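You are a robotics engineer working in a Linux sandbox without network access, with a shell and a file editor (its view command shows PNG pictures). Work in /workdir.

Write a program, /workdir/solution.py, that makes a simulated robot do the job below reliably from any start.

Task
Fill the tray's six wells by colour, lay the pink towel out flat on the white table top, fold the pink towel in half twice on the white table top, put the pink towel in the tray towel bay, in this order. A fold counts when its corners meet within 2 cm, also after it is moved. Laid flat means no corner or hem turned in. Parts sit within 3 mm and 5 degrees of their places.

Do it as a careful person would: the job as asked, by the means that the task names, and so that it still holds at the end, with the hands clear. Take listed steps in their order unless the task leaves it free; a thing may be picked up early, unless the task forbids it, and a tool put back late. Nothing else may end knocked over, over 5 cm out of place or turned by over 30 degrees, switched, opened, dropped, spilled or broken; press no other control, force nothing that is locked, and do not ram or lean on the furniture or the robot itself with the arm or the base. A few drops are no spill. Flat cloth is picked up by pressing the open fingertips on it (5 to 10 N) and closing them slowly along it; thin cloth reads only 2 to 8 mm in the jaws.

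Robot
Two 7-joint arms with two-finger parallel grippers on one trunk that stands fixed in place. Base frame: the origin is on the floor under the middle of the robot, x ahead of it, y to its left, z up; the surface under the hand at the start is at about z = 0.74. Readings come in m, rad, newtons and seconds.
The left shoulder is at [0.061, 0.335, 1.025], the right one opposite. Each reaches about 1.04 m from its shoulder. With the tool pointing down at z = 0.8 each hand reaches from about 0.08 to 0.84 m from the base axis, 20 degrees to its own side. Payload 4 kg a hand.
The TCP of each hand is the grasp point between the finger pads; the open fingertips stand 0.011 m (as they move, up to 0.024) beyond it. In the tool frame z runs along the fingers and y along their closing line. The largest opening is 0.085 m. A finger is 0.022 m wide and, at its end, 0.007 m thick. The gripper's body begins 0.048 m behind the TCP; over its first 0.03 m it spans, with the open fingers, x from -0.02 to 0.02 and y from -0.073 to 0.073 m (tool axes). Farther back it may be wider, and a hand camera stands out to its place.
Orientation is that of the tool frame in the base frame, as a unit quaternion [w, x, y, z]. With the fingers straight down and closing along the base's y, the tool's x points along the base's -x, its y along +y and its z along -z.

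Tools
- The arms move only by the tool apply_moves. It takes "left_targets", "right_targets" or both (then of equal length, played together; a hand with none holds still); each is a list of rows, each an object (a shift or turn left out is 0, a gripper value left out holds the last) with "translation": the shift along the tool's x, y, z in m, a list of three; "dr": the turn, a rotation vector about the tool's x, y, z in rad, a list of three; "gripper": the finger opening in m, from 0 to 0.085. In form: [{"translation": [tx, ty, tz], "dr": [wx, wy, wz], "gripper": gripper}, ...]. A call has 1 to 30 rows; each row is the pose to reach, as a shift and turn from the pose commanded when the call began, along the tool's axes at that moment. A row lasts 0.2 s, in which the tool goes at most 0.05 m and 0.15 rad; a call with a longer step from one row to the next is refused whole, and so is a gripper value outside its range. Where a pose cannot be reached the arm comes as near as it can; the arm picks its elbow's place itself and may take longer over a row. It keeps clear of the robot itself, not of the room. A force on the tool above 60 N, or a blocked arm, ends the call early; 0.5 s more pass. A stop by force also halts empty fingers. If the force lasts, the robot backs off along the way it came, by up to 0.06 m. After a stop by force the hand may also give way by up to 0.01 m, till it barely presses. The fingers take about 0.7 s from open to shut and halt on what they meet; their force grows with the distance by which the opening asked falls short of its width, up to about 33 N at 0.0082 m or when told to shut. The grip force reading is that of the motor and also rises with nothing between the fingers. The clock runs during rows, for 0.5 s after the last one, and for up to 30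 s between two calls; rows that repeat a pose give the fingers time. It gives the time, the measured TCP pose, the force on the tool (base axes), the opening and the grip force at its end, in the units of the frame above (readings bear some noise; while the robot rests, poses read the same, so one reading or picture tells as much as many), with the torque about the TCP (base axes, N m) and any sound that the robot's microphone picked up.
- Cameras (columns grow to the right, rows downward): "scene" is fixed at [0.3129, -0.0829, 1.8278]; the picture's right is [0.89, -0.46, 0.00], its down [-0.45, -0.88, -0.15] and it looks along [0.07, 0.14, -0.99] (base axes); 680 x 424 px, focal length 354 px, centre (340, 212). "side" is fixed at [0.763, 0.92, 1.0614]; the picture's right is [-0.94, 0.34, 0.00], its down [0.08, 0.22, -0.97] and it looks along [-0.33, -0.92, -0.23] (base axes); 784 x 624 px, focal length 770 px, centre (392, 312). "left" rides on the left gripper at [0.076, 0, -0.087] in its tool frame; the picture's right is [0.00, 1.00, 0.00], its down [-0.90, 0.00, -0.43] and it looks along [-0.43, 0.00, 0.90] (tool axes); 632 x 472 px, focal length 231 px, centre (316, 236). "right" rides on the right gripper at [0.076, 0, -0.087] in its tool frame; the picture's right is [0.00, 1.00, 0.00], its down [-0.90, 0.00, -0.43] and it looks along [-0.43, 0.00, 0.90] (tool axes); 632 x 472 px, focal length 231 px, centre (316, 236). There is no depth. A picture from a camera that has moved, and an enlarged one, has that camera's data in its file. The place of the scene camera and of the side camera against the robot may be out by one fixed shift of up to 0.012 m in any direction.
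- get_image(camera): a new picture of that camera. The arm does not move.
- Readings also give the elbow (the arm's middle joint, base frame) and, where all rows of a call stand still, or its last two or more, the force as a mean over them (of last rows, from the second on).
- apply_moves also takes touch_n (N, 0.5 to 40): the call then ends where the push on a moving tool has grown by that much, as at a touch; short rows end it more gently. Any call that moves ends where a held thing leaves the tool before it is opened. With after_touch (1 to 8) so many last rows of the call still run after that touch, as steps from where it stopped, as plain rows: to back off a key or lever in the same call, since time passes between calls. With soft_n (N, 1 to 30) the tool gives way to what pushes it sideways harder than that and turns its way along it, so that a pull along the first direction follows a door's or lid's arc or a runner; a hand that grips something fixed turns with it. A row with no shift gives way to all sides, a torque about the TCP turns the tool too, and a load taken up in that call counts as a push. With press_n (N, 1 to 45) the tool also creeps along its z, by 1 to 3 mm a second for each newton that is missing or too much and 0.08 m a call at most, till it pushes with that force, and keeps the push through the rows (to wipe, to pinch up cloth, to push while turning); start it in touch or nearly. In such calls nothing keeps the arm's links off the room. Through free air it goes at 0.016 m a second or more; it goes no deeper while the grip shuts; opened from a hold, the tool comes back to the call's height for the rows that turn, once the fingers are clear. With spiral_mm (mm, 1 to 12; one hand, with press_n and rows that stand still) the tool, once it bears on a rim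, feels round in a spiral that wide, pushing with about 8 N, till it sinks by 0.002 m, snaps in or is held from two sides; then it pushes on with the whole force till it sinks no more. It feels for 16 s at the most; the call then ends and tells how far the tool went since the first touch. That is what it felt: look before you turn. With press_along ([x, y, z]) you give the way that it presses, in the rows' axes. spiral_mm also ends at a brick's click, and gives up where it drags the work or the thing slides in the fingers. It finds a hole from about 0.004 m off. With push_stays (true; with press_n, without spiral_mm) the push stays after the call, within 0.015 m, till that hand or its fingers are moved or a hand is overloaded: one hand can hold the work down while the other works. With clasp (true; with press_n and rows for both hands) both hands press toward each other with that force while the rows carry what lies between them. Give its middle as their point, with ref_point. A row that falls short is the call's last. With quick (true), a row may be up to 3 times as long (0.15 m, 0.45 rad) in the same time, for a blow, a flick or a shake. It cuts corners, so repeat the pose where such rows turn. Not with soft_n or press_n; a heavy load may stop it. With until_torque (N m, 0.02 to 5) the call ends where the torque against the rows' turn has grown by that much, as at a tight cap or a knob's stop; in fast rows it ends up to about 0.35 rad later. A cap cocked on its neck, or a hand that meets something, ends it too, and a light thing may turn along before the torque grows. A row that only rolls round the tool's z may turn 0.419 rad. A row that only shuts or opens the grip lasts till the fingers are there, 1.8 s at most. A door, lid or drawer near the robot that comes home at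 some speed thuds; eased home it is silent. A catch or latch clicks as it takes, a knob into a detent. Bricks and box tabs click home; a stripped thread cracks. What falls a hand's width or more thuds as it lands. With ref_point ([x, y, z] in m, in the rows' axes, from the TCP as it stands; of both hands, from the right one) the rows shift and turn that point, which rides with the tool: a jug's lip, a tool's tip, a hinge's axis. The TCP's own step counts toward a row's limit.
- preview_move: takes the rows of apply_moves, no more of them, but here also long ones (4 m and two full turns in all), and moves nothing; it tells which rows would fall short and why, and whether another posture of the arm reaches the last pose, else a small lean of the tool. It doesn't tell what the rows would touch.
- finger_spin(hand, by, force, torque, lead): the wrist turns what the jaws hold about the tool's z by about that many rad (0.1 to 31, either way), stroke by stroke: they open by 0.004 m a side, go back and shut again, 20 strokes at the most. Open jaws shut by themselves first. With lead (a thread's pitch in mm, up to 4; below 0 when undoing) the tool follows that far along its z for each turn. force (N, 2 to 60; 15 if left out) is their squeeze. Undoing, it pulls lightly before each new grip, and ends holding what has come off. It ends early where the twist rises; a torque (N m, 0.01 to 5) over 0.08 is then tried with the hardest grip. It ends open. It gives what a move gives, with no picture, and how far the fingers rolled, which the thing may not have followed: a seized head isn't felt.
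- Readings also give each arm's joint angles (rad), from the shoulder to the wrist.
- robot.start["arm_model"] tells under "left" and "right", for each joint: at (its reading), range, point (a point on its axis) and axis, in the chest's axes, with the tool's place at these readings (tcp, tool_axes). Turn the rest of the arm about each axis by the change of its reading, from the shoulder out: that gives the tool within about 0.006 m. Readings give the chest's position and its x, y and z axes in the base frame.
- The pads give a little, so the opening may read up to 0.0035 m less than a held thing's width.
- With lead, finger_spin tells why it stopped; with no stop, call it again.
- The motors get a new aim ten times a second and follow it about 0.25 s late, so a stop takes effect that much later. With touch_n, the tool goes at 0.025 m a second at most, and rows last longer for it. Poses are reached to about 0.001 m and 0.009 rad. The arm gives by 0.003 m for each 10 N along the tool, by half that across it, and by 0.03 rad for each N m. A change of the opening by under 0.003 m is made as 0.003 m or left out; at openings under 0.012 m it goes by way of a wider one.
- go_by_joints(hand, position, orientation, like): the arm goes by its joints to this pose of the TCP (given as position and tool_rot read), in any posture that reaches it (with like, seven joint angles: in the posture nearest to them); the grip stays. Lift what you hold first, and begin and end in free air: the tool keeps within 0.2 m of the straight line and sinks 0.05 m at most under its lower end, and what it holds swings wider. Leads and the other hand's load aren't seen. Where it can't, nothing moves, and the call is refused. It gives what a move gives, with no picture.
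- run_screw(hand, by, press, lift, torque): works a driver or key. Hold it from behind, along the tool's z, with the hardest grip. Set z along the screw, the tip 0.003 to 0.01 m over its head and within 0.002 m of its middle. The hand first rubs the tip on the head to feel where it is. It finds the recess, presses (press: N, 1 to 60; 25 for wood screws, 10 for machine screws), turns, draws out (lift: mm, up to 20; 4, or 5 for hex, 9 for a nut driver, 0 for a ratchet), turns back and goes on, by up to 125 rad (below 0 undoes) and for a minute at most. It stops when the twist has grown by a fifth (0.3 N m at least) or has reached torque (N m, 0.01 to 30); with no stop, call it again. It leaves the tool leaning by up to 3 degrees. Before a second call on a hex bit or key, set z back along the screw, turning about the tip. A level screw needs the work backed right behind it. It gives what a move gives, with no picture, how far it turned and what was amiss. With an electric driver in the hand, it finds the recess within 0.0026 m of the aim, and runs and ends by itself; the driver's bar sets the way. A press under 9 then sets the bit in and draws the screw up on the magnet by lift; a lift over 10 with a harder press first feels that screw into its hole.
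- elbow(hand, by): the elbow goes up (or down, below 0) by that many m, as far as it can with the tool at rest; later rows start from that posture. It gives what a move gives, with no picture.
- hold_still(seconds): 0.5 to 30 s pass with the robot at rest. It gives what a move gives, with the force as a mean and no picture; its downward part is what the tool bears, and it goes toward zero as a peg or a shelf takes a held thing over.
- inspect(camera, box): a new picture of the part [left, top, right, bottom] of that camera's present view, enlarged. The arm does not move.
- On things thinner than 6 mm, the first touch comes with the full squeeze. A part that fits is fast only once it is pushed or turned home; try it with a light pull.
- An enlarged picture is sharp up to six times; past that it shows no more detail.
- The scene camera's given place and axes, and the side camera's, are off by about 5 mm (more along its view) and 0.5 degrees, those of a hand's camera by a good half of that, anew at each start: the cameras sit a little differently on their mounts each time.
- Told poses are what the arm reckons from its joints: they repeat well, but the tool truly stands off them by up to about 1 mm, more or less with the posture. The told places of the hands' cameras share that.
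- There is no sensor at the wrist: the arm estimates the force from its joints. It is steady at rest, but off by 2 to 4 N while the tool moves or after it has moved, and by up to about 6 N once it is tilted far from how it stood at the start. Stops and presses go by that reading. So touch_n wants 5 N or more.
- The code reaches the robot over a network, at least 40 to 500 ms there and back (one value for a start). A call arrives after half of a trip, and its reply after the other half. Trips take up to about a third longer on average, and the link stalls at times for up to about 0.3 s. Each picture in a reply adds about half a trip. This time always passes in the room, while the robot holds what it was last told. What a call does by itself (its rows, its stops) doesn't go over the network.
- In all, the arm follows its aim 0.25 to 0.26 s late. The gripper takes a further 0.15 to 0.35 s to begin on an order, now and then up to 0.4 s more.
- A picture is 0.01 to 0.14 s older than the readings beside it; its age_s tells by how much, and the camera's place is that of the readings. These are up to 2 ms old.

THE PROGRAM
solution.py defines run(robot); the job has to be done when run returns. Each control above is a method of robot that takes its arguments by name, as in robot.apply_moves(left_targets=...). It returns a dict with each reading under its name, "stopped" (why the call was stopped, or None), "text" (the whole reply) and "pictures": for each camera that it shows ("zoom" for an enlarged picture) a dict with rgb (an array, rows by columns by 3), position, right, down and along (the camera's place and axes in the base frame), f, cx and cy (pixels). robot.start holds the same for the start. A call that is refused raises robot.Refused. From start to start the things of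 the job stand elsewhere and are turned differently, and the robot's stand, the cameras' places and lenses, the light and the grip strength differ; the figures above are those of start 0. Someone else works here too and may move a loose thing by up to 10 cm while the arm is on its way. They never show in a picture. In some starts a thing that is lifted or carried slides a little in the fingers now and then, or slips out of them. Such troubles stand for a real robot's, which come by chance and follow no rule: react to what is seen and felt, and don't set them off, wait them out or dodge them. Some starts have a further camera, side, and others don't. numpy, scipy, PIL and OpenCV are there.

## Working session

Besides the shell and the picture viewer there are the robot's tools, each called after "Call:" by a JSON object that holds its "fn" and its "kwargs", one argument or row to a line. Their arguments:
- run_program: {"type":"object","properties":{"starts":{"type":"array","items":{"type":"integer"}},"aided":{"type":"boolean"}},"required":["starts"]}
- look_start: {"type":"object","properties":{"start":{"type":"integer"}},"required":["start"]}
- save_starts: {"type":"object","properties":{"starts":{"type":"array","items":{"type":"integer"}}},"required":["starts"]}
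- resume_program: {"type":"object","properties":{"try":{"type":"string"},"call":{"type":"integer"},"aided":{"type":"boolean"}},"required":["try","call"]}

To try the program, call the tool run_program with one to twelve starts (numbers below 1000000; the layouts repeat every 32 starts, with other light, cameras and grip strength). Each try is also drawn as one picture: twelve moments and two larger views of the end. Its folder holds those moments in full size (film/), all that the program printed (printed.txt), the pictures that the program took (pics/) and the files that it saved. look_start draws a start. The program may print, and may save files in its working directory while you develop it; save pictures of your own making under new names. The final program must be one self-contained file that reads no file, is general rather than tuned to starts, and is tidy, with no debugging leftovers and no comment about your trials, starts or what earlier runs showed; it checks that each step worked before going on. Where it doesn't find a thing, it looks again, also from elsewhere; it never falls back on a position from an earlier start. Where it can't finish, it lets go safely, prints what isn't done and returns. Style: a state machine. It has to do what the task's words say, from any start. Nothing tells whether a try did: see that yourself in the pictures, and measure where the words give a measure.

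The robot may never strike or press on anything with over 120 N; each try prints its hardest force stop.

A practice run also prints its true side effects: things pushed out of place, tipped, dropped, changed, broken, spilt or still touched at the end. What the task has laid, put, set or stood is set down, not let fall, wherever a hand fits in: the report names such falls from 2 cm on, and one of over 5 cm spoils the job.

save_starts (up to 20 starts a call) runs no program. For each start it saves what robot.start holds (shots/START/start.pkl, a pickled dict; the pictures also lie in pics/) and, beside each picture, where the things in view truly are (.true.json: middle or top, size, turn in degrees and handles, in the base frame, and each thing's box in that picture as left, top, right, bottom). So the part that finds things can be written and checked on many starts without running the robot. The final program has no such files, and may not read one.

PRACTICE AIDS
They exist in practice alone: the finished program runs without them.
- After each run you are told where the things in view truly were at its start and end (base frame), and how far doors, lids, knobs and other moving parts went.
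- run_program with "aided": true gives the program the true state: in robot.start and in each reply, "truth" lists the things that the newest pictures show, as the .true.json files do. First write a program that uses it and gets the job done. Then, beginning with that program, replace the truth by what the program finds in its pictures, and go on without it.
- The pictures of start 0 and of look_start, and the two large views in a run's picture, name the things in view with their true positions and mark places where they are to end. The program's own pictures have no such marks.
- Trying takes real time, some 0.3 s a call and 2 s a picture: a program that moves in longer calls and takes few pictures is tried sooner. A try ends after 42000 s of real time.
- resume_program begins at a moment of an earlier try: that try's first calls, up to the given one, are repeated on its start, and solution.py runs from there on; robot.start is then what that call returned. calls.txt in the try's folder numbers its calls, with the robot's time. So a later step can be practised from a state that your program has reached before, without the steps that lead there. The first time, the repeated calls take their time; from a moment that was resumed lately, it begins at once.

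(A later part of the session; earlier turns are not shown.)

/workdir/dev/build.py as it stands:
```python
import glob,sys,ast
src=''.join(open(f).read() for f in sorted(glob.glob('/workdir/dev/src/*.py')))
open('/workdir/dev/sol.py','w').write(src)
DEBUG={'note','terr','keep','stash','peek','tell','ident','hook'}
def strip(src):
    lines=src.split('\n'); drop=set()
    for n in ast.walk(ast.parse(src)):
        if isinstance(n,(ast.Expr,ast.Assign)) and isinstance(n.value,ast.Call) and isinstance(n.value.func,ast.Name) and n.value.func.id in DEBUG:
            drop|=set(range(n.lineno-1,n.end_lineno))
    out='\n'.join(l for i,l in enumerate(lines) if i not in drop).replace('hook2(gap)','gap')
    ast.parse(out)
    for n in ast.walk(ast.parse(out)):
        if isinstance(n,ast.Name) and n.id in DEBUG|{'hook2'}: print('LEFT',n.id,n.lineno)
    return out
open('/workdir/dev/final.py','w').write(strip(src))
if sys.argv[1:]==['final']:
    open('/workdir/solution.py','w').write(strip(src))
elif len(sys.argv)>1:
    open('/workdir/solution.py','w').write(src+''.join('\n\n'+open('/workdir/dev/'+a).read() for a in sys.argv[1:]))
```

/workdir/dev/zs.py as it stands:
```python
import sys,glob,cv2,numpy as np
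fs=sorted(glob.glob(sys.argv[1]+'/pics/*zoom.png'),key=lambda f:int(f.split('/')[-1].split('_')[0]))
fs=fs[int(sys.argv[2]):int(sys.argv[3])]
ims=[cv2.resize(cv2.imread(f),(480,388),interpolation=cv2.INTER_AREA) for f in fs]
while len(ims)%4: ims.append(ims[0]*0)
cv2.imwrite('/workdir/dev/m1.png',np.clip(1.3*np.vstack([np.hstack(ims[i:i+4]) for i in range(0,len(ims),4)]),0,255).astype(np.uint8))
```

```bash
cd /workdir/dev; cat src/90*; cat src/60*
```

```text
# ------------------------------------------------------------------ the state machine

STEPS = ("filling the wells", "laying the towel flat", "folding the towel", "putting the towel in the bay")
PATIENCE = 10           # setbacks in a row in one state
TIME_LIMIT = 7500.0


class Job:
    def __init__(self, robot):
        self.arms = Arms(robot)
        self.eyes = Eyes(robot, self.arms)
        self.wells = wells = WellFiller(self.arms, self.eyes)
        self.rescuer = rescuer = Rescuer(wells)
        self.cloth = ClothHands(self.arms, self.eyes)
        self.spreader = spreader = Spreader(self.cloth, wells)
        self.folder = folder = Folder(self.cloth, wells)
        # Each state: the step that it serves, what it does, and the state that follows a setback.
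        # What it does returns the next state.
        self.states = {
            "prepare": (0, self.prepare, "prepare"),
            "locate tray": (0, wells.locate_tray, "locate tray"),
            "survey": (0, wells.survey, "survey"),
            "choose": (0, wells.choose, "search"),
            "approach": (0, wells.approach, "search"),
            "grasp": (0, wells.grasp, "set down"),
            "carry": (0, wells.carry, "set down"),
            "insert": (0, wells.insert, "set down"),
            "release": (0, wells.release, "search"),
            "check wells": (0, wells.check, "search"),
            "search": (0, rescuer.search, "search"),
            "pick up": (0, rescuer.pick_up, "set down"),
            "set down": (0, rescuer.set_down, "set down"),
            "find room": (1, spreader.find_room, "find room"),
            "look at towel": (1, spreader.look, "look at towel"),
            "spread by one": (1, spreader.by_one, "put down"),
            "spread by two": (1, spreader.by_two, "put down"),
            "take out": (1, spreader.take_out, "put down"),
            "put down": (1, spreader.put_down, "look at towel"),
            "set cameras": (2, folder.set_cameras, "look at towel"),
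            "first fold": (2, folder.first_fold, "put down"),
            "check first fold": (2, folder.check_first, "look at towel"),
            "compare corners": (2, folder.compare_corners, "look at towel"),
            "match corners": (2, folder.match_corners, "put down"),
            "second fold": (2, folder.second_fold, "put down"),
            "stroke": (2, folder.stroke, "check second fold"),
            "check second fold": (2, folder.check_second, "look at towel"),
            "stow": (3, folder.stow, "put down"),
            "check bay": (3, folder.check_bay, "find room"),
            "check all": (3, self.check_all, "search"),
        }

    def prepare(self):
        """Brings both arms into their easy posture, the right one out of the way."""
        for hand in HANDS[::-1]:
            self.arms.unwind(hand)
        return "locate tray"

    def check_all(self):
        """Sees that the parts are still in their wells."""
        self.cloth.fly({"right": self.cloth.aside("right")})
        self.wells.check()
        return "done"

    def withdraw(self):
        """Sets down whatever is still held, and takes the hands out of the way."""
        for action in (self.rescuer.set_down if self.wells.held else self.spreader.put_down,
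                       lambda: self.cloth.fly({"right": self.cloth.aside("right")}),
                       lambda: self.cloth.fly({"left": self.cloth.aside("left")})):
            with contextlib.suppress(Setback):
                action()

    def run(self, state="prepare"):
        setbacks = dict.fromkeys(self.states, 0)
        while state != "done":
            step, action, after_setback = self.states[state]
            if setbacks[state] >= PATIENCE or self.arms.reading["time"] > TIME_LIMIT:
                print("Not done:", ", ".join(STEPS[step:]))
                break
            note('==', state, self.wells.target)
            try:
                following = action()
                setbacks[state] = 0
            except Setback as setback:
                print(f"{state}: {setback}")
                setbacks[state] += 1
                following = after_setback
            state = following
        self.withdraw()


def run(robot):
    Job(robot).run()


# ------------------------------------------------------------------ handling cloth

PINCH_OPENING = 0.040
PINCH_FORCE = 6.5
HOVER = 0.06
EMPTY_JAWS = 0.0015
PATCH = 0.03                                # half the side of a piece of outline that is followed
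BEST_WORK_PLACE = np.array([0.49, -0.03])   # where both hands reach all of the towel
FORWARD = np.array([1.0, 0.0])
ALMOST_FLAT = 0.094                         # the least area that such a towel covers
TAUT_HEM = 0.272                            # between two hands that hold it by its corners


def tips_at(xy, z, yaw, lean=(0.0, 0.0), opening=0.005):
    """The pose with the fingertips at a place."""
    pose = Pose(at_height(xy, z), yaw, lean)
    return pose.but(by=-pose.rot[:, 2] * tip_length(opening))


def closing_yaw(direction):
    """A yaw at which the jaws close along a level direction."""
    return angle_of(direction) - math.pi / 2


def hand_points(pose):
    """Points on the hand's boxes, for keeping the other hand off them."""
    shares = np.array(list(itertools.product((0, 1), (0, 1), (0, 0.33, 0.67, 1))))
    boxes = hand_boxes(PINCH_OPENING)
    return pose.xyz + (boxes[:, :1] + shares * (boxes[:, 1:] - boxes[:, :1])).reshape(-1, 3) @ pose.rot.T


def together(steps):
    return {h: [step[h] for step in steps] for h in steps[0]}


def turning(start, end, count=6):
    """Steps from one pair of poses to another in which the hands come no nearer or farther on the way."""
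    first, last = ((poses["left"].xyz - poses["right"].xyz)[:2] for poses in (start, end))
    steps = []
    for share in np.linspace(0, 1, count + 1)[1:]:
        step = {h: start[h].towards(end[h], share) for h in HANDS}
        middle = (step["left"].xyz + step["right"].xyz) / 2
        angle = angle_of(first) + share * nearest_turn(angle_of(last) - angle_of(first), 0)
        half = at_height(heading(angle) * ((1 - share) * norm(first) + share * norm(last)) / 2, 0.0)
        steps.append({h: step[h].but(xyz=middle + side * half) for h, side in zip(HANDS, (1, -1))})
    return steps


class ClothHands:
    """Pinching, holding and letting go of cloth, and looking at it."""

    def __init__(self, arms, eyes):
        self.arms, self.eyes = arms, eyes
        self.table_z = eyes.table_z
        self.place = None           # the middle of the free room on the table
        self.towel_at = None
        self.latest = None          # the latest relief
        self.top_hem = None         # two spots on the uppermost hem of a fold that has to be undone

    def within_reach(self, paths):
        return {h: [self.arms.leant_into_reach(h, pose) for pose in path] for h, path in paths.items()}

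    def fly(self, goals, height=0.20):
        """Takes empty hands up, across and down to their goals."""
        def path(now, goal):
            far = norm((goal.xyz - now.xyz)[:2]) > 0.08 or now.turn_to(goal) > 0.5
            ends = [p.but(z=max(p.xyz[2], self.table_z + (height if far else HOVER))) for p in (now, goal)]
            return [ends[0].towards(ends[1], k / 5) for k in range(6)] + [goal]
        self.arms.cross(goals, lambda: self.within_reach({h: path(self.arms.aim[h], goal) for h, goal in goals.items()}))

    def aside(self, hand):
        """The pose of a hand that is out of the way."""
        xy = (0.36, 0.56 if hand == "left" else -0.66)
        yaw = np.clip(self.arms.aim[hand].yaw, *(self.arms.middle_yaw(hand, xy) + np.array([-1.9, 1.9])))
        return Pose(at_height(xy, self.table_z + 0.32), yaw)

    # -- looking

    def towel_bounds(self, view):
        """The corners of a box round the towel, if a view shows it."""
        places = grid((0.12, -0.85), (1.1, 0.7), 0.005)
        patch = largest_patch(plan_map([view], "pink", places, self.table_z + 2 * LAYER) > 0.5)
        return (places[patch].min(0), places[patch].max(0)) if patch.sum() > 200 else None

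    def find_towel(self):
        """Looks where the towel was last seen, then over the whole table. Returns a box round it."""
        known = [] if self.towel_at is None else [self.towel_at]
        for xy in known + [np.array(xy) for xy in ((0.62, 0.2), (0.5, -0.15), (0.45, 0.4))]:
            for _ in range(3):
                self.fly({"left": self.eyes.facing(xy, 0.44)[0], "right": self.aside("right")})
                bounds = self.towel_bounds(self.eyes.look("left"))
                if bounds is None:
                    break
                self.towel_at = np.mean(bounds, 0)
                if norm(self.towel_at - xy) < 0.08:
                    return bounds
                xy = self.towel_at
        raise Setback("the towel is not in sight")

    def relief(self):
        """Measures the towel in three enlarged pictures from different places."""
        low, high = self.find_towel()
        low, high = low - 0.025, high + 0.025
        box = at_height(list(itertools.product(*zip(low, high))), self.table_z + LAYER)
        distance = np.clip(1.15 * (high - low).max(), 0.28, 0.44)
        views = []
        for pose in self.eyes.facing(self.towel_at, distance, 0.15 * heading(np.radians([0, 120, 240]))):
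            self.arms.go({"left": pose})
            views.append(self.eyes.close_up(self.eyes.look("left"), "left", box, margin=0))
        self.latest = Relief(views, low, high, self.table_z)
        keep(self.latest, low, high)
        return self.latest

    # -- choosing poses

    def leanings(self, hand, spot, yaw, z):
        """The reachable poses with the open fingertips round a spot, each with what its lean costs."""
        options = []
        for roll, pitch in itertools.product((0, 0.17, -0.17, 0.35, -0.35, 0.5, -0.5), (0, 0.12, 0.24)):
            pose = tips_at(spot.xy, z, yaw, roll * left_of(spot.inward) + pitch * spot.inward, PINCH_OPENING)
            if self.arms.reaches(hand, pose) and self.arms.reaches(hand, pose.but(by=UP * HOVER)):
                options.append((abs(roll) + 3 * abs(pitch), pose))
        return options

    def apart(self, left, right):
        """Whether the hands, and the arms as seen from above, are clear of each other."""
        arms = [np.linspace(self.arms.shoulder[h], p.xyz - WRIST_TO_TCP * p.rot[:, 2], 12)[:, :2]
                for h, p in zip(HANDS, (left, right))]
        return (norm(arms[0][:, None] - arms[1]).min() > 0.17
                and left.clearance(PINCH_OPENING, hand_points(right)).min() > 0.02
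                and right.clearance(PINCH_OPENING, hand_points(left)).min() > 0.02)

    def side_by_side(self, spots, yaws, z):
        """The cost and the poses of the least leaning way to have both hands at their spots."""
        options = itertools.product(*(self.leanings(h, spots[h], yaws[h], z) for h in HANDS))
        for (a, left), (b, right) in sorted(options, key=lambda o: o[0][0] ** 2 + o[1][0] ** 2)[:120]:
            if self.apart(left, right):
                return a + b, {"left": left, "right": right}
        return math.inf, None

    # -- pinching

    def cover_round(self, hand, xy, half):
        """Maps of where a hand's camera sees cloth round a place, and of where it sees at all."""
        places = at_height(grid(xy - half, xy + half, CELL), self.table_z + LAYER)
        view = self.eyes.close_up(self.eyes.look(hand), hand, places[::10, ::10])
        pixels = view.project(places)
        return view.sample(view.mask("pink"), pixels), view.sees(pixels).astype(np.float32)

    def displacement(self, hand, patch, xy, reach):
        """How far from its place a hand's camera sees the piece of outline that a map of the cloth shows."""
        shown, seen = self.cover_round(hand, xy, PATCH + reach)
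        misses = (cv2.matchTemplate(seen - shown, patch, cv2.TM_CCORR) + cv2.matchTemplate(shown, 1 - patch, cv2.TM_CCORR)
                  + 0.1 * cv2.matchTemplate(1 - seen, np.ones_like(patch), cv2.TM_CCORR)) / patch.size
        offset = np.array(np.unravel_index(misses.argmin(), misses.shape)) * CELL - reach
        note('displacement', hand, offset * 1000, misses.min(), seen.mean())
        if misses.min() > 0.1 or np.abs(offset).max() > reach - 2 * CELL:
            raise Setback("the towel is not where it was")
        return offset

    def nip(self, poses, opening=PINCH_OPENING, force=PINCH_FORCE):
        """Presses the open fingertips on the cloth and closes them along it. Returns the hands that are empty."""
        arms = self.arms
        self.fly({h: pose.but(by=UP * HOVER, grip=opening) for h, pose in poses.items()})
        arms.go({h: pose.but(by=UP * 0.008) for h, pose in poses.items()}, speed=0.15, rest=2)
        idle = {h: np.clip(arms.reading[h + "_force"][2], -1, 3) for h in poses}
        press = force + float(np.mean(list(idle.values())))
        for _ in range(4):
            arms.go({h: arms.aim[h].but() for h in poses}, rest=4, press_n=press)
            if all(arms.reading[h + "_force"][2] - idle[h] > force / 2 for h in poses):
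                break
        arms.go({h: arms.aim[h].but(grip=0.0) for h in poses}, press_n=press)
        note('pinched', {h: arms.width(h) for h in poses}, idle)
        return [h for h in poses if arms.width(h) < EMPTY_JAWS]

    def pinch(self, poses, opening=PINCH_OPENING, force=PINCH_FORCE):
        empty = self.nip(poses, opening, force)
        if empty:
            self.nip({h: poses[h] for h in empty}, opening, 9.5)
        self.check_hold(poses)

    def check_hold(self, hands):
        for hand in hands:
            if self.arms.width(hand) < EMPTY_JAWS:
                raise Setback(f"the {hand} hand has no hold on the towel")

    def unpinch(self, hand, opening, shift, force):
        """Presses a held ridge down and opens the jaws while the hand shifts, which draws the ridge flat."""
        arms, width = self.arms, self.arms.width(hand)
        arms.go({hand: arms.aim[hand].but()}, rest=4, press_n=force)
        arms.go({hand: [arms.aim[hand].but(by=at_height(shift, 0.0) * np.clip((k - 1.5) / 8, 0, 1),
                                           grip=width + (opening - width) * min(1, k / 8)) for k in range(1, 11)]}, press_n=force)
        arms.go(self.within_reach({hand: [arms.aim[hand].but(by=UP * 0.08)]}))

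    def let_go(self, hands, opening=PINCH_OPENING):
        self.arms.go({h: self.arms.aim[h].but(grip=opening) for h in hands})
        self.arms.go(self.within_reach({h: [self.arms.aim[h].but(by=UP * HOVER)] for h in hands}))


# ------------------------------------------------------------------ laying the towel flat

class Spreader:
    """The states that open the towel out. It is lifted by the best hem in sight and drawn
    down onto the table, which bares more of its hems, until it is held by two corners."""

    def __init__(self, cloth, wells):
        self.cloth, self.arms, self.wells = cloth, cloth.arms, wells
        self.table_z = cloth.table_z
        self.relief = None
        self.plan = None
        self.missed = []            # places where a pinch has failed since the towel last moved
        self.wood = None            # places round the towel at which wooden things stand
        self.almost_flat = 0        # how many times in a row it has been seen like that
        self.chance = np.random.default_rng(0)

    def find_room(self):
        """Chooses where the towel is to lie: within both hands' reach, beside the tray, and no nearer
        to the table's edge than that."""
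        x, y = self.wells.tray.top[:2] + [0.075, -TRAY_HALF[1] - 0.045 - TOWEL_SIDE / 2]
        self.cloth.place = np.array([max(x, BEST_WORK_PLACE[0]), min(y, BEST_WORK_PLACE[1])])
        return "look at towel"

    def look(self):
        relief = self.relief = self.cloth.relief()
        in_place = norm(relief.middle - self.cloth.place) < 0.07
        note('relief', relief.middle, 'area', relief.area, 'corners', len(relief.corners))
        self.almost_flat = self.almost_flat + 1 if relief.area > ALMOST_FLAT else 0
        if in_place and relief.lies_flat(slack=0.005 * (self.almost_flat > 6)):
            self.almost_flat = 0
            return "set cameras"
        if self.wells.tray.in_bay(relief.middle):
            return "take out"
        places = grid(relief.middle - 0.3, relief.middle + 0.3, 0.006).reshape(-1, 2)
        self.wood = places[plan_map(relief.views, "wood", places, self.table_z + TRAY_HEIGHT) > 0.7]
        pairs = [pair for pair in relief.hem_pairs() if all(map(self.usable, pair))][:40:3]
        if self.almost_flat > 2:    # a stubborn corner has to be in a hand, so the hems take turns
            hems = relief.whole_hems()
            pairs = [pair for pair in (2 * hems)[self.almost_flat % 4:][:4] if all(map(self.usable, pair))] + pairs
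        if self.cloth.top_hem:
            pairs, self.cloth.top_hem = [self.cloth.top_hem], None
        if norm(relief.middle - self.cloth.place) < 0.2:
            for pair in pairs:
                self.plan = self.plan_for_two(*pair)
                if self.plan:
                    return "spread by two"
        return "spread by one"

    def usable(self, spot):
        return (all(norm(spot.xy - xy) > 0.03 for xy in self.missed) and not self.wells.tray.covers(spot.xy, 0.04)
                and (norm(self.wood - spot.xy) < 0.04).sum() < 3)

    def take(self, poses):
        try:
            self.cloth.pinch(poses)
        except Setback:
            self.missed += [pose.xyz[:2] + 0.02 * pose.rot[:2, 2] for h, pose in poses.items()
                            if not EMPTY_JAWS < self.arms.width(h) < 0.03]
            raise
        self.missed = []

    def plan_for_two(self, a, b):
        """The poses that pinch a hem at two spots and those that set it down, or None."""
        plans = []
        for spots, trail in (({"left": a, "right": b}, FORWARD), ({"left": b, "right": a}, -FORWARD)):
            across = spots["left"].xy - spots["right"].xy
            if unit(across)[1] < -0.5:
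                continue
            middle = self.cloth.place - (TOWEL_SIDE / 2 - 0.02) * trail
            span = max(norm(across), TAUT_HEM * (a.at_corner and b.at_corner and a.height == LAYER))
            spare = max(0.0, TOWEL_SIDE - 2 * CORNER_INSET - span) / 2
            middle = middle + [0, spare * (spots["left"].at_corner - spots["right"].at_corner)]
            ends = {h: Spot(middle + [0, side * span / 2], trail) for h, side in SIDES.items()}
            for flips in itertools.product((0, math.pi), repeat=2):
                yaws = {h: nearest_turn(closing_yaw(spots[h].inward) + flip, self.arms.middle_yaw(h, spots[h].xy))
                        for h, flip in zip(HANDS, flips)}
                end_yaws = {h: yaws[h] + nearest_turn(angle_of(trail) - angle_of(spots[h].inward), 0) for h in HANDS}
                cost, take = self.cloth.side_by_side(spots, yaws, self.table_z + a.height)
                if take:
                    end_cost, put = self.cloth.side_by_side(ends, end_yaws, self.table_z + 2 * LAYER)
                    twist = sum((end_yaws[h] - self.arms.middle_yaw(h, ends[h].xy)) ** 2 for h in HANDS)
                    if put:
                        plans.append((cost + 0.5 * end_cost + 0.03 * twist, take, put, trail, a.at_corner and b.at_corner))
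        return min(plans, key=lambda plan: plan[0])[1:] if plans else None

    def by_two(self):
        cloth, arms = self.cloth, self.arms
        take, put, trail, whole_hem = self.plan
        note('two', {h: (p.xyz, round(p.yaw, 2), p.lean) for h, p in take.items()}, trail, whole_hem)
        self.take(take)
        hang = TOWEL_SIDE + (0.02 if whole_hem else 0.08)
        put = {h: pose.but(by=-pose.rot[:, 2] * (tip_length(0.005) - tip_length(PINCH_OPENING))) for h, pose in put.items()}

        def over(back, up):
            return {h: pose.but(by=at_height(back * trail, up)) for h, pose in put.items()}
        raised = {h: arms.aim[h].but(by=UP * 0.10) for h in HANDS}
        arms.go(cloth.within_reach(together([raised, *turning(raised, over(0.30, hang))])), rest=2)
        cloth.check_hold(HANDS)
        peek('hang')
        arms.go(cloth.within_reach(together(
            [over(0.29, 0.30), *(over(s - 0.02, s) for s in (0.25, 0.19, 0.13, 0.07)), over(-0.006, 0.025), put])), speed=0.2)
        cloth.let_go(HANDS)
        cloth.towel_at = cloth.place
        return "look at towel"

    def lone_spots(self):
        """Spots for one hand: flat corners, then flat hems, then the outline's far ends."""
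        relief = self.relief
        spots = [(0.1 + 0.1 * spot.at_corner, spot) for spot, _ in relief.hem_spots()]
        spots += [(0.0, Spot(xy + 0.016 * inward, inward)) for xy, inward in zip(relief.outline[::8], relief.inward[::8])]
        return [spot for _, spot in sorted(
            spots, key=lambda s: -s[0] - norm(s[1].xy - relief.middle) - 0.03 * self.chance.random())]

    def by_one(self):
        cloth, arms = self.cloth, self.arms
        for spot in filter(self.usable, self.lone_spots()):
            jaws = spot.xy + np.outer(np.linspace(0, 0.024, 9), spot.inward)
            z = self.table_z + max(LAYER, np.median(self.relief.value(self.relief.height, jaws)))
            options = [(cost + 0.1 * abs(yaw - arms.middle_yaw(h, spot.xy)), h, pose) for h in HANDS
                       for yaw in [nearest_turn(closing_yaw(spot.inward), arms.middle_yaw(h, spot.xy), math.pi)]
                       for cost, pose in cloth.leanings(h, spot, yaw, z)]
            if options:
                break
        else:
            self.missed = []
            raise Setback("the towel is out of reach")
        _, hand, take = min(options, key=lambda option: option[0])
        note('one', hand, take.xyz, take.lean, spot.at_corner)
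        other = HANDS[hand == "left"]
        cloth.fly({other: cloth.aside(other)})
        self.take({hand: take})
        ends = [(cloth.place - 0.17 * trail, trail) for trail in heading(np.radians([-35, 35, 145, 215]))]
        xy, trail = min(ends, key=lambda end: abs(take.yaw + nearest_turn(angle_of(end[1]) - angle_of(spot.inward), 0)
                                                  - arms.middle_yaw(hand, end[0]))
                        + 3 * norm(end[0] - arms.shoulder[hand][:2]))
        yaw = take.yaw + nearest_turn(angle_of(trail) - angle_of(spot.inward), 0)
        put = tips_at(xy, self.table_z + 2 * LAYER, yaw)

        def over(back, up):
            return put.but(by=at_height(back * trail, up))
        start = arms.aim[hand]
        lifted = [start.but(by=at_height(0.25 * up * unit(cloth.place - spot.xy) * [0, 1], up)) for up in (0.1, 0.2, 0.3, 0.42)]
        arms.go(cloth.within_reach({hand: lifted + [lifted[-1].towards(over(0.36, 0.44), k / 4) for k in range(1, 5)]}), rest=2)
        cloth.check_hold([hand])
        peek('hang')
        arms.go(cloth.within_reach({hand: [over(0.35, 0.39), *(over(s - 0.02, s) for s in (0.31, 0.25, 0.19, 0.13, 0.07)),
                                           over(-0.006, 0.025), put]}), speed=0.2)
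        cloth.let_go([hand])
        cloth.towel_at = cloth.place
        return "look at towel"

    def take_out(self):
        """Takes a towel that has to be folded anew out of the bay."""
        cloth, arms, relief = self.cloth, self.arms, self.relief
        places = relief.low + CELL * np.argwhere(relief.covered)
        places = places[self.wells.tray.in_bay(places, -0.05)]
        if not len(places):
            return "spread by one"
        xy = places[norm(places - relief.oblong()[0][0]).argmin()]
        yaw = nearest_turn(closing_yaw(self.wells.tray.rot[:2, 1]), arms.middle_yaw("left", xy), math.pi)
        cloth.fly({"right": cloth.aside("right")})
        z = self.table_z + max(TRAY_FLOOR + LAYER, relief.value(relief.height, xy))
        cloth.pinch({"left": arms.leant_into_reach("left", tips_at(xy, z, yaw, opening=PINCH_OPENING))})
        away = at_height(unit(cloth.place - xy), 0.0)
        arms.go(cloth.within_reach({"left": [arms.aim["left"].but(by=UP * up + 0.3 * up * away) for up in (0.1, 0.2, 0.32)]}))
        return "put down"

    def put_down(self):
        """After a setback: lowers whatever is still held onto the table and lets go."""
        arms, cloth = self.arms, self.cloth
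        held = [h for h in HANDS if arms.opening[h] == 0]
        if held:
            middle = np.mean([arms.aim[h].xyz for h in held], 0)
            if middle[2] > self.table_z + 0.08 and any(arms.width(h) >= EMPTY_JAWS for h in held):
                shift = cloth.place - middle[:2]
                arms.move(cloth.within_reach({h: [arms.aim[h].but(by=at_height(shift, 0.0)), arms.aim[h].but(
                    z=self.table_z + 0.05, by=at_height(shift - 0.1 * FORWARD, 0.0))] for h in held}), speed=0.2)
                cloth.towel_at = cloth.place
            cloth.let_go(held)
        return "look at towel"
```

```bash
cd /workdir/dev; cat e55.py; cat variant.json; cat lastv.sh; cat dbg.py
```

```text
import glob as _g, json
V = json.load(open('/workdir/dev/variant.json'))
def show(tag):
    ROBOT.get_image(camera='scene'); t = ROBOT.truth['pink towel']; p = ROBOT.truth['purple face roller']
    a = JOB.arms.pose(HAND); tip = a.xyz + a.rot[:, 2] * tip_length(JOB.arms.width(HAND)); c = TC()
    cs = np.array(list(c.values()))[:, :2]
    print(f'{tag:8s} tip', ((tip - at_height(JOB.wells.tray.top, 0.745)) * 1000).round().astype(int).tolist(), ' '.join(f'{k} %d,%d,%d' % tuple((c[k] - at_height(tip, 0.745)) * 1000) for k in ('Br', 'Tr', 'Tl', 'Bl')),
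          'gap %.0f' % (norm(cs[:, None] - cs).max() * 1000), 'w%.1f' % (JOB.arms.width(HAND) * 1000), a.lean.round(2), 'roller', p['tilt'], 'top', round(t['top_z'] * 1000 - 745), t['lies_open'],
          'box', ((np.array(t['corners'])[:, :2] - JOB.wells.tray.top[:2]) * 1000).round().astype(int).tolist())
    if V.get('pics'): ROBOT.inspect(camera='side', box=V['pics'])
def run(robot):
    global JOB, ROBOT, HAND
    ROBOT = Spy(robot); JOB = Job(ROBOT); revive(V['revive'])
    f, arms, cloth, tray = JOB.folder, JOB.arms, JOB.cloth, JOB.wells.tray
    ROBOT.get_image(camera='scene'); corner = np.array(list(TC().values()))[:, :2].mean(0)
    start = corner + V['inset'] * f.to_left - V['side'] * f.to_far
    body = corner + TOWEL_SIDE / 4 * (f.to_left - f.to_far) - start
    turn = nearest_turn(angle_of(tray.rot[:2, 1]) - angle_of(f.to_left), 0) + V.get('turn', 0)
    rot = turn_about(UP * turn)[:2, :2]
    along, across = rot @ f.to_left, rot @ f.to_far
    end = tray.place([0, BAY_SHIFT])[:2] - rot @ body + V['aim'][0] * along + V['aim'][1] * across
    hand = HAND = min(HANDS, key=lambda h: max(norm(xy - arms.shoulder[h][:2]) for xy in (start, end + 0.05 * along)))
    hand = HAND = V.get("hand", hand); other = HANDS[hand == "left"]
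    yaw = nearest_turn(closing_yaw(f.to_left), arms.middle_yaw(hand, (start + end) / 2), math.pi)
    cloth.fly({other: cloth.aside(other)})
    W = V.get('W', STACK_OPENING)
    cloth.nip({hand: arms.leant_into_reach(hand, tips_at(start, f.table_z + 4 * LAYER, yaw, opening=W))}, W, V.get('F', STACK_FORCE))
    show('pinched')
    lift = [tips_at(start + d * unit(body), f.table_z + z, yaw) for d, z in ((0.03, 0.083), (0.073, 0.198))]
    lay = [tips_at(end + a * along + b * across, f.table_z + TRAY_FLOOR + z, yaw + turn, lean * along) for a, b, z, lean in V['path']]
    arms.go(cloth.within_reach({hand: lift + [lift[-1].towards(lay[0], k / 4) for k in range(1, 5)]}), speed=0.18, rest=2)
    show('carried')
    for k, pose in enumerate(lay[1:]):
        arms.go(cloth.within_reach({hand: [pose]}), speed=0.1); k in V.get('shown', [5]) and show('lay%d' % k)
    force, opening, width = V.get('force', 8.0), V.get('opening', STACK_OPENING), arms.width(hand)
    arms.go({hand: arms.aim[hand].but()}, rest=4, press_n=force)
    n = V.get('parts', 1)
    for part in range(n):
        w0, w1 = (width + (opening - width) * k / n for k in (part, part + 1)); rows = V.get('rows', 16)
        def row(k):
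            late = np.clip((k - 1.5) / rows, 0, 1)
            return arms.aim[hand].but(by=at_height(-V['draw'] / n * along * late, tip_length(w0 + (w1 - w0) * late) - tip_length(w0)), grip=w0 + (w1 - w0) * min(1, k / rows))
        arms.go({hand: [row(k) for k in range(1, rows + 3)]}, press_n=force)
        print('force', arms.reading[hand + '_force']); show('open%d' % part)
    arms.go(cloth.within_reach({hand: [arms.aim[hand].but(by=UP * 0.08)]}))
    show('stowed')
{"revive": "/workdir/runs/078_start70/k16_corner.pkl", "hand": "left", "inset": 0.055, "side": 0.068, "aim": [0.0, 0.0], "draw": -0.034, "opening": 0.085, "pics": [140, 200, 400, 410], "parts": 1, "rows": 12, "force": 10, "shown": [2,3,4,6],
 "path": [[0.05, 0, 0.192, 0.0], [0.05, 0, 0.11, -0.2], [0.04, 0, 0.08, -0.45], [0.005, 0, 0.064, -0.6], [-0.030, 0, 0.052, -0.6], [-0.028, 0, 0.034, -0.55], [-0.020, 0, 0.022, -0.3], [-0.016, 0.0, 0.016, 0.0]]}
cd /workdir/runs; d=$(ls -d [0-9]*_start* | sort | tail -1); grep -v "^\[" $d/log.txt | cut -c1-${1:-200}; python3 ../dev/zs.py $d -8 99999
np.set_printoptions(precision=4, suppress=True, linewidth=200)
ROBOT = None
import builtins
def print(*a, **k):
    with open('log.txt', 'a') as f: builtins.print(*a, **k, file=f)
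def note(*a):
    print(f"[{JOB.arms.reading['time']:6.1f}]", *[round(float(x), 4) if isinstance(x, (float, np.floating)) else x for x in a])
class Spy:
    def __init__(self, robot):
        self._r = robot; self.start = robot.start; self.Refused = robot.Refused; self.truth = {}; self.n = 0; self.aided = 'truth' in robot.start
        self._see(robot.start)
    def _see(self, r):
        for t in r.get('truth', []) or []: self.truth[t['name']] = t
    def __getattr__(self, name):
        def call(**k):
            r = getattr(self._r, name)(**k); self.n += 1; self._see(r)
            snd = [l for l in r['text'].split('\n') if 'sound' in l.lower() or 'heard' in l.lower()]
            if snd: print('   SOUND', self.n, snd)
            if r.get('stopped') and 'as much as was asked' not in r['stopped']: print('   STOP', self.n, r['stopped'])
            if 'out of reach' in r['text']: print('   REACH', self.n, [l for l in r['text'].split('\n') if 'out of reach' in l])
            return r
        return call
def terr(part):
    t = [v for k, v in ROBOT.truth.items() if k.startswith(part.kind.colour)]
    if not t: return ''
    t = t[0]
    return 'err ' + str(((part.at(part.kind.height / 2) - t['centre']) * 1000).round(1)) + (' TILT %s' % t['tilt'] if t['tilt'] else '')
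import pickle, time
NK = 0
def plain(o):
    if isinstance(o, View): return dict(rgb=np.clip(o.raw, 0, 255).astype(np.uint8), f=o.f, cx=o.centre[0], cy=o.centre[1], position=o.place, right=o.axes[:, 0], down=o.axes[:, 1], along=o.axes[:, 2], white=o.white, hidden=np.packbits(o.hidden > 0))
    if isinstance(o, Tray): return dict(top=o.top, rot=o.rot, wells=o.wells)
    if isinstance(o, list): return [plain(x) for x in o]
    return o
_vinit = View.__init__
def _vi(self, picture, *a, **k):
    _vinit(self, picture, *a, **k); self.raw = picture['rgb']
View.__init__ = _vi
def stash(tag, **things):
    global NK
    NK += 1
    if ROBOT.aided: ROBOT.get_image(camera='scene')
    things = {k: plain(v) for k, v in things.items()}
    things.update(truth=dict(ROBOT.truth), call=ROBOT.n, ids=dict(IDS), mount=JOB.eyes.mount, tray_=plain(JOB.wells.tray), place=JOB.cloth.place, folder={k: v for k, v in vars(JOB.folder).items() if k not in ('cloth', 'arms', 'eyes', 'wells')})
    pickle.dump(things, open(f'k{NK:02d}_{tag}.pkl', 'wb'))
    t = ROBOT.truth.get('pink towel')
    print('   KEEP', NK, tag, 'call', ROBOT.n, t and t['lies_open'])
def keep(relief, low, high):
    stash('relief', views=relief.views, low=low, high=high)
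def peek(tag):
    if 'side' in ROBOT.start['pictures']: ROBOT.get_image(camera='side')
def tell(tag):
    if ROBOT.aided:
        ROBOT.get_image(camera='scene')
        r = JOB.arms.reading
        print('   TELL', tag, ROBOT.n, ' '.join(f'{k} {v[0]*1000:.0f} {v[1]*1000:.0f} {v[2]*1000-740:.0f}' for k, v in TC().items()), '|', *[f"{r[h + '_position'][0]*1000:.0f} {r[h + '_position'][1]*1000:.0f} w{r[h + '_grip_width']*1000:.1f}" for h in HANDS])
USE_TRUTH = False
IDS = {}
def ident(corners):
    if ROBOT.aided:
        c = np.array(ROBOT.truth['pink towel']['own_corners'])
        IDS.update(zip(('Tr', 'Tl', 'Bl', 'Br'), norm(c[None, :, :2] - corners[:, None]).argmin(1).tolist()))
def TC():
    return {k: np.array(ROBOT.truth['pink towel']['own_corners'][i]) for k, i in IDS.items()}
def hook2(gap): return gap
def hook(hand, view, guess, outward, layers, reach, found):
    stash('corner', views=[view], hand=hand, guess=guess, outward=outward, layers=layers, reach=reach, found=found)
    if not ROBOT.aided: return found
    true = TC()['Bl' if layers >= 3 else 'BT'[layers - 1] + hand[0]]
    print('   HOOK', hand, layers, 'true-guess', (outward @ (true[:2] - guess) * 1000).round(1), 'z', true[2], 'found-true', [(outward @ (f - true[:2]) * 1000).round(1) for f in found])
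    if not found or norm(found[0] - true[:2]) > 0.007: print('   VISION MISS')
    return found
def revive(path):
    d = pickle.load(open(path, 'rb'))
    JOB.eyes.mount.update(d['mount']); JOB.wells.tray = Tray(**d['tray_']); JOB.cloth.place = d['place']
    IDS.update(d.get('ids', {}))
    JOB.wells.seated = {c: np.eye(3) for c in KINDS}
    for h in HANDS: JOB.arms.opening[h] = JOB.arms.width(h)
    for k, v in d.get('folder', {}).items(): setattr(JOB.folder, k, v)
    if 'low' in d:
        views = []
        for p in d['views']:
            v = View(p, p['white']); v.hidden = np.unpackbits(p['hidden'])[:v.height * v.width].reshape(v.height, v.width) * np.uint8(255); views.append(v)
        JOB.cloth.latest = Relief(views, d['low'], d['high'], 0.74); JOB.cloth.towel_at = JOB.cloth.latest.middle
def under_look(hand, tag):
    view = JOB.eyes.look(hand); p = JOB.arms.pose(hand)
    stash(tag, views=[view], hand=hand, xyz=p.xyz, rot=p.rot, width=JOB.arms.width(hand)); tell(tag)
```

```bash
cd /workdir/dev
cat > variant.json <<'EOF'
{"revive": "/workdir/runs/078_start70/k16_corner.pkl", "hand": "left", "inset": 0.055, "side": 0.070, "aim": [0.0, 0.0], "draw": -0.034, "opening": 0.085, "pics": [140, 200, 400, 410], "parts": 1, "rows": 12, "force": 8, "shown": [0,1,2,4],
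 "path": [[-0.16, 0, 0.12, 0.7], [-0.11, 0, 0.066, 0.8], [-0.08, 0, 0.045, 0.7], [-0.05, 0, 0.033, 0.5], [-0.032, 0, 0.023, 0.2], [-0.024, 0, 0.016, 0.0]]}
EOF
python3 build.py dbg.py e55.py; cd ..; python3 -c "import solution"; grep -n "def leant_into_reach" -A22 dev/src/10_motion.py; grep -n "class Pose" -A22 dev/src/10_motion.py
```

```text
115:    def leant_into_reach(self, hand, pose):
116-        """The pose, leant as little as it takes for the arm to get there."""
117-        outward = unit((pose.xyz - self.shoulder[hand])[:2])
118-        for lean in sorted(np.arange(-0.5, 1.1, 0.04), key=abs):
119-            leant = pose.but(lean=pose.lean + lean * outward, grip=pose.grip)
120-            if self.reaches(hand, leant):
121-                return leant
122-        return pose
123-
124-    def move(self, paths, speed=0.24, rest=0, **options):
125-        """Goes through the poses given for each hand, all hands in step. Returns why
126-        it was stopped, or None; a pose that is not reached counts as a stop."""
127-        tracks = self._tracks({h: p if isinstance(p, list) else [p] for h, p in paths.items()}, speed, rest)
128-        count = len(next(iter(tracks.values())))
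129-        start = 0
130-        while start < count:
131-            end = start + 1
132-            while end < min(count, start + MAX_ROWS) and all(
133-                    self.aim[h].turn_to(t[end]) < 2.9 for h, t in tracks.items()):
134-                end += 1
135-            stopped = self._play({h: t[start:end] for h, t in tracks.items()}, options)
136-            if stopped:
137-                return stopped
34:class Pose:
35-    """A place of the TCP. The tool points down, turned by yaw about the vertical
36-    (not wrapped), then leant so that the fingers point along the level vector lean."""
37-
38-    def __init__(self, xyz, yaw, lean=(0.0, 0.0), grip=None):
39-        self.xyz = np.array(xyz, float)
40-        self.yaw = float(yaw)
41-        self.lean = np.array(lean, float)
42-        self.grip = grip
43-
44-    @classmethod
45-    def of(cls, xyz, rot, near_yaw):
46-        z = rot[:, 2]
47-        lean = unit(z[:2]) * math.atan2(norm(z[:2]), -z[2])
48-        level = turn_about([lean[1], -lean[0], 0.0]).T @ rot @ TOOL_DOWN
49-        return cls(xyz, nearest_turn(angle_of(level[:, 0]), near_yaw), lean)
50-
51-    @functools.cached_property
52-    def rot(self):
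53-        return turn_about([self.lean[1], -self.lean[0], 0.0]) @ turn_about(UP * self.yaw) @ TOOL_DOWN
54-
55-    def but(self, xyz=None, z=None, by=0.0, yaw=None, lean=None, grip=None):
56-        xyz = self.xyz if xyz is None else xyz
```

Call:
{"fn": "resume_program", "kwargs": {
  "try": "078_start70",
  "call": 313,
  "aided": true
}}

```text
start 70: the program ran to its end; ended at 601 s after 31 calls; force stops 0; side effects: none; picture: runs/084_start70/film.png
truly, at the start (base frame, m): green mask cup middle [0.497, 0.355, 0.763], turned -88.0 degrees; orange scrub pot middle [0.496, 0.273, 0.765], turned -115.0 degrees; blue toner flask middle [0.565, 0.095, 0.783], turned -26.0 degrees; black charcoal tub middle [0.632, -0.067, 0.766], turned 56.0 degrees; red balm stick middle [0.593, 0.023, 0.771], turned 32.0 degrees; purple face roller middle [0.766, 0.399, 0.796], turned -25.0 degrees; pink towel middle [0.757, 0.215, 0.758], its own corners [[0.773, 0.225, 0.743], [0.871, 0.178, 0.744], [0.646, 0.14, 0.743], [0.733, 0.34, 0.744]], 37% lying open; white table top top [0.558, -0.256, 0.74], turned 90.0 degrees; tray towel bay top [0.34, 0.225, 0.745], turned 90.0 degrees; facial tray middle [0.34, 0.269, 0.752], turned -90.0 degrees; roller holder middle [0.598, 0.394, 0.753], turned -90.0 degrees
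truly, at the end (base frame, m): green mask cup middle [0.414, 0.387, 0.768], turned -87.0 degrees; orange scrub pot middle [0.352, 0.406, 0.77], turned -68.0 degrees; blue toner flask middle [0.31, 0.364, 0.788], turned -25.0 degrees; black charcoal tub middle [0.255, 0.379, 0.771], turned 9.0 degrees; red balm stick middle [0.292, 0.411, 0.776], turned 92.0 degrees; purple face roller middle [0.362, 0.363, 0.802], turned 0.0 degrees; pink towel middle [0.345, 0.175, 0.769], its own corners [[0.418, 0.171, 0.791], [0.417, 0.158, 0.796], [0.417, 0.127, 0.81], [0.415, 0.187, 0.79]], 18% lying open; white table top top [0.558, -0.256, 0.74], turned 90.0 degrees; tray towel bay top [0.341, 0.238, 0.745], turned 90.0 degrees; facial tray middle [0.341, 0.282, 0.752], turned -90.0 degrees; folded grey t-shirt middle [0.412, -0.79, 0.769], turned -89.0 degrees; roller holder middle [0.598, 0.394, 0.753], turned -90.0 degrees; folded grey t-shirt middle [0.429, -0.785, 0.749], turned -91.0 degrees
```

```bash
cd /workdir; bash dev/lastv.sh
```

```text
pinched  tip [194, -439, 6] Br 68,-42,-2 Tr 60,-56,7 Tl 65,-47,9 Bl 51,-50,18 gap 19 w18.4 [ 0.03 -0.03] roller 0 top 39 0.21 box [[112, -357], [114, -493], [254, -495], [254, -357]]
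carried  tip [6, -224, 111] Br 57,-5,26 Tr 46,-26,56 Tl 57,-34,70 Bl 52,-36,77 gap 31 w16.8 [0.01 0.7 ] roller 0 top 133 0.14 box [[-78, -179], [-62, -264], [70, -254], [77, -187]]
lay0     tip [8, -177, 65] Br 60,-24,-2 Tr 52,-29,16 Tl 59,-33,25 Bl 53,-35,31 gap 13 w16.8 [0.01 0.78] roller 0 top 87 0.12 box [[-78, -142], [-59, -221], [72, -205], [78, -142]]
lay1     tip [8, -150, 48] Br 61,-57,1 Tr 57,-50,31 Tl 62,-45,36 Bl 56,-43,42 gap 15 w16.8 [0.01 0.68] roller 0 top 74 0.13 box [[-74, -118], [-66, -211], [69, -207], [77, -123]]
lay2     tip [10, -126, 43] Br 61,-70,26 Tr 52,-50,53 Tl 58,-45,55 Bl 51,-43,59 gap 29 w16.8 [0.03 0.47] roller 6 top 79 0.15 box [[-72, -98], [-61, -195], [72, -196], [76, -97]]
lay4     tip [7, -88, 18] Br 58,-34,72 Tr 56,-23,57 Tl 60,-17,57 Bl 51,-15,59 gap 20 w11.6 [0.02 0.  ] roller 6 top 74 0.12 box [[-72, -68], [-73, -134], [77, -130], [68, -60]]
force [0.7, -2.5, 9.4]
open0    tip [6, -55, 17] Br 60,-71,70 Tr 57,-56,58 Tl 61,-50,56 Bl 54,-46,57 gap 26 w86.0 [ 0.01 -0.01] roller 6 top 72 0.15 box [[-75, -57], [-75, -135], [76, -130], [69, -43]]
stowed   tip [6, -54, 93] Br 67,-85,65 Tr 67,-54,51 Tl 68,-41,46 Bl 65,-25,45 gap 60 w85.2 [ 0.02 -0.01] roller 6 top 72 0.18 box [[-78, -37], [-76, -136], [78, -136], [70, -30]]
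```

View /workdir/dev/m1.png

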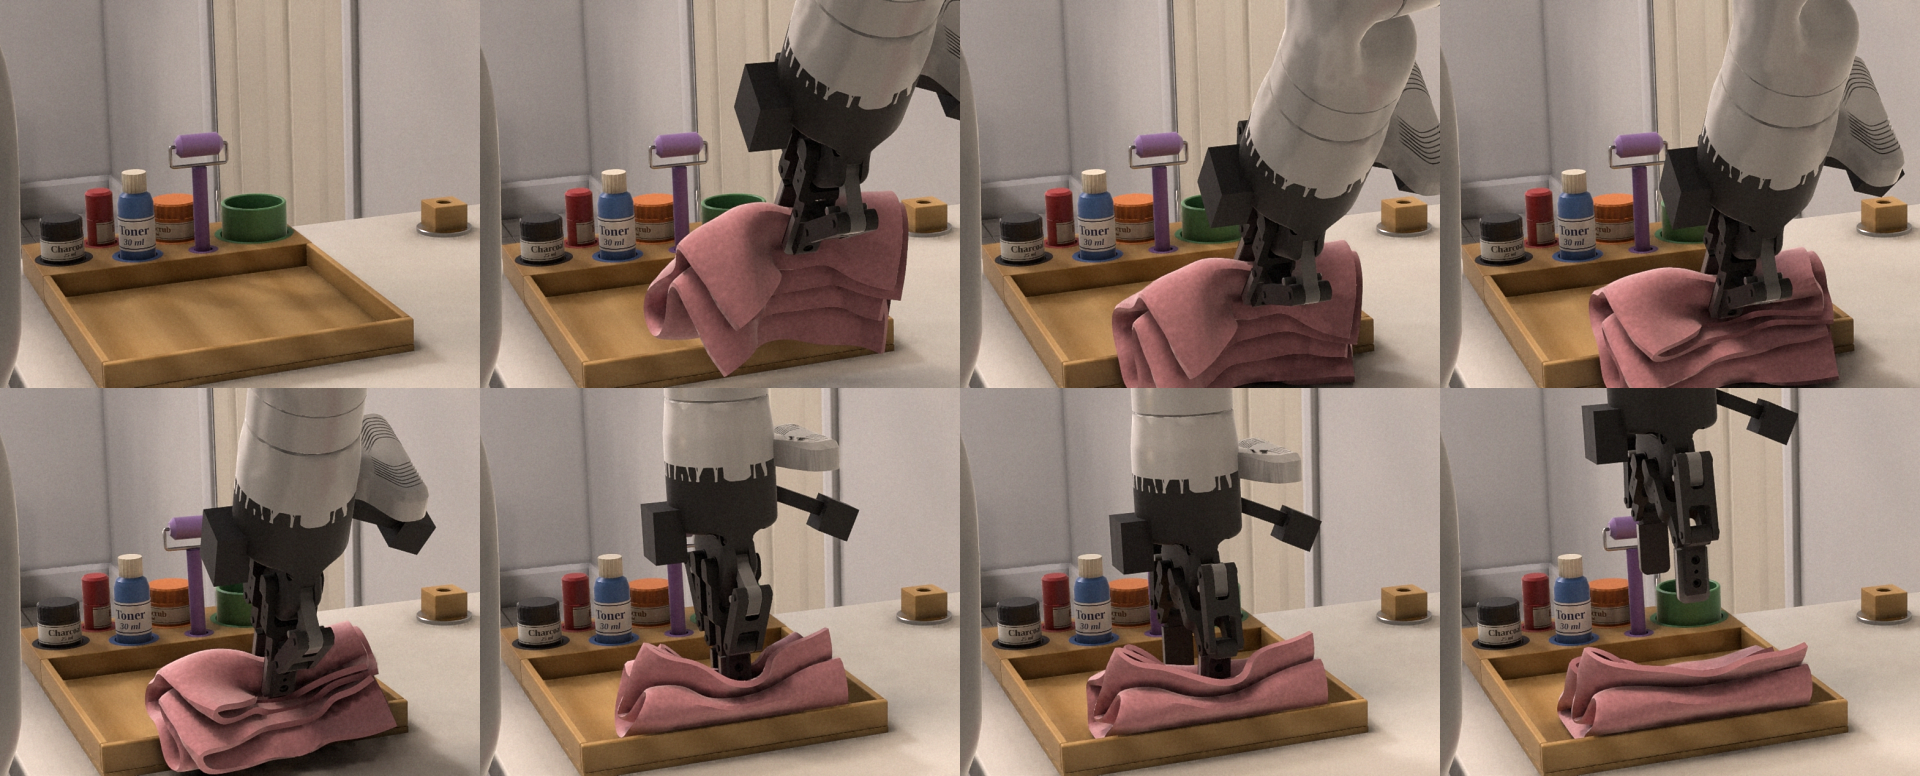

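```bash
cd /workdir/runs; grep -v "^\[" 081_start70/log.txt | cut -c1-200; grep -v "^\[" 083_start70/log.txt | cut -c1-200; cat ../dev/zs.py;  python3 ../dev/zs.py 081_start70 -4 99999
```

```text
pinched  tip [189, -432, 7] Br 73,-37,0 Tr 65,-51,5 Tl 71,-44,8 Bl 63,-44,17 gap 16 w22.4 roller 0 top 44 0.2 box [[108, -356], [119, -492], [254, -483], [254, -351]]
carried  tip [0, -22, 184] Br 76,-24,160 Tr 66,-37,153 Tl 67,-46,178 Bl 62,-46,193 gap 26 w18.0 roller 0 top 218 0.12 box [[-78, 17], [-59, -71], [67, -68], [75, 4]]
lay0     tip [2, -21, 110] Br 75,-24,85 Tr 66,-37,78 Tl 67,-46,103 Bl 61,-46,120 gap 26 w18.0 roller 0 top 144 0.12 box [[-76, 19], [-58, -71], [69, -68], [76, 5]]
lay1     tip [1, -26, 85] Br 75,-26,63 Tr 67,-38,58 Tl 66,-47,85 Bl 62,-43,100 gap 23 w18.0 roller 0 top 120 0.11 box [[-77, 9], [-58, -75], [68, -73], [74, -2]]
lay2     tip [2, -66, 65] Br 76,-27,44 Tr 69,-41,41 Tl 68,-44,71 Bl 64,-39,83 gap 19 w17.6 roller 0 top 101 0.14 box [[-76, -15], [-60, -113], [70, -110], [77, -26]]
lay3     tip [2, -90, 50] Br 76,-27,27 Tr 68,-43,27 Tl 67,-46,59 Bl 64,-40,70 gap 21 w17.6 roller 0 top 87 0.16 box [[-77, -29], [-61, -138], [69, -136], [74, -29]]
lay4     tip [2, -84, 31] Br 71,-39,22 Tr 63,-51,21 Tl 66,-46,43 Bl 63,-39,53 gap 14 w17.6 roller 0 top 69 0.17 box [[-76, -23], [-60, -136], [65, -135], [76, -24]]
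lay5     tip [2, -76, 24] Br 68,-44,23 Tr 60,-56,22 Tl 67,-47,35 Bl 61,-43,43 gap 14 w17.2 roller 0 top 62 0.17 box [[-55, -132], [62, -132], [76, -22], [-75, -16]]
stowed   tip [1, -42, 102] Br 77,-64,14 Tr 73,-79,14 Tl 78,-70,24 Bl 75,-69,31 gap 16 w85.2 roller 0 top 54 0.2 box [[-80, -8], [-68, -125], [75, -121], [75, -1]]
pinched  tip [197, -438, 6] Br 69,-36,2 Tr 59,-51,6 Tl 64,-42,11 Bl 54,-42,18 gap 18 w18.4 [ 0.03 -0.02] roller 0 top 47 0.21 box [[113, -355], [114, -494], [256, -489], [257, -360]]
carried  tip [9, -15, 187] Br 67,-22,151 Tr 60,-35,153 Tl 63,-41,177 Bl 56,-40,185 gap 21 w17.2 [0.   0.01] roller 0 top 220 0.12 box [[-60, -64], [73, -56], [82, 13], [-69, 30]]
lay2     tip [10, -62, 64] Br 71,-14,22 Tr 65,-38,41 Tl 67,-32,72 Bl 60,-28,78 gap 25 w15.2 [ 0.02 -0.6 ] roller 0 top 96 0.15 box [[-60, -105], [75, -100], [84, -16], [-67, 5]]
lay3     tip [10, -97, 51] Br 73,-1,11 Tr 65,-37,26 Tl 66,-33,60 Bl 59,-29,67 gap 37 w15.2 [ 0.02 -0.61] roller 0 top 84 0.17 box [[-60, -140], [75, -134], [86, -41], [-64, -18]]
lay4     tip [10, -94, 34] Br 74,-1,4 Tr 61,-47,17 Tl 64,-36,47 Bl 57,-32,53 gap 48 w15.2 [ 0.01 -0.56] roller 0 top 68 0.18 box [[-59, -144], [71, -141], [86, -36], [-66, -16]]
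lay6     tip [12, -85, 19] Br 74,13,3 Tr 57,-46,4 Tl 64,-35,20 Bl 56,-35,26 gap 62 w12.4 [ 0.02 -0.02] roller 0 top 57 0.19 box [[-70, -8], [-50, -141], [69, -131], [83, -15]]
force [0.5, -4.0, 9.9]
open0    tip [11, -51, 11] Br 73,17,3 Tr 48,-88,7 Tl 65,-72,8 Bl 61,-62,15 gap 109 w85.6 [ 0.02 -0.02] roller 0 top 36 0.24 box [[-77, 15], [-58, -125], [77, -123], [79, 29]]
stowed   tip [10, -49, 86] Br 74,17,3 Tr 50,-89,6 Tl 68,-73,7 Bl 64,-61,13 gap 110 w84.8 [ 0.04 -0.01] roller 0 top 37 0.24 box [[-78, 17], [-66, -120], [78, -122], [78, 31]]
import sys,glob,cv2,numpy as np
fs=sorted(glob.glob(sys.argv[1]+'/pics/*zoom.png'),key=lambda f:int(f.split('/')[-1].split('_')[0]))
fs=fs[int(sys.argv[2]):int(sys.argv[3])]
ims=[cv2.resize(cv2.imread(f),(480,388),interpolation=cv2.INTER_AREA) for f in fs]
while len(ims)%4: ims.append(ims[0]*0)
cv2.imwrite('/workdir/dev/m1.png',np.clip(1.3*np.vstack([np.hstack(ims[i:i+4]) for i in range(0,len(ims),4)]),0,255).astype(np.uint8))
```

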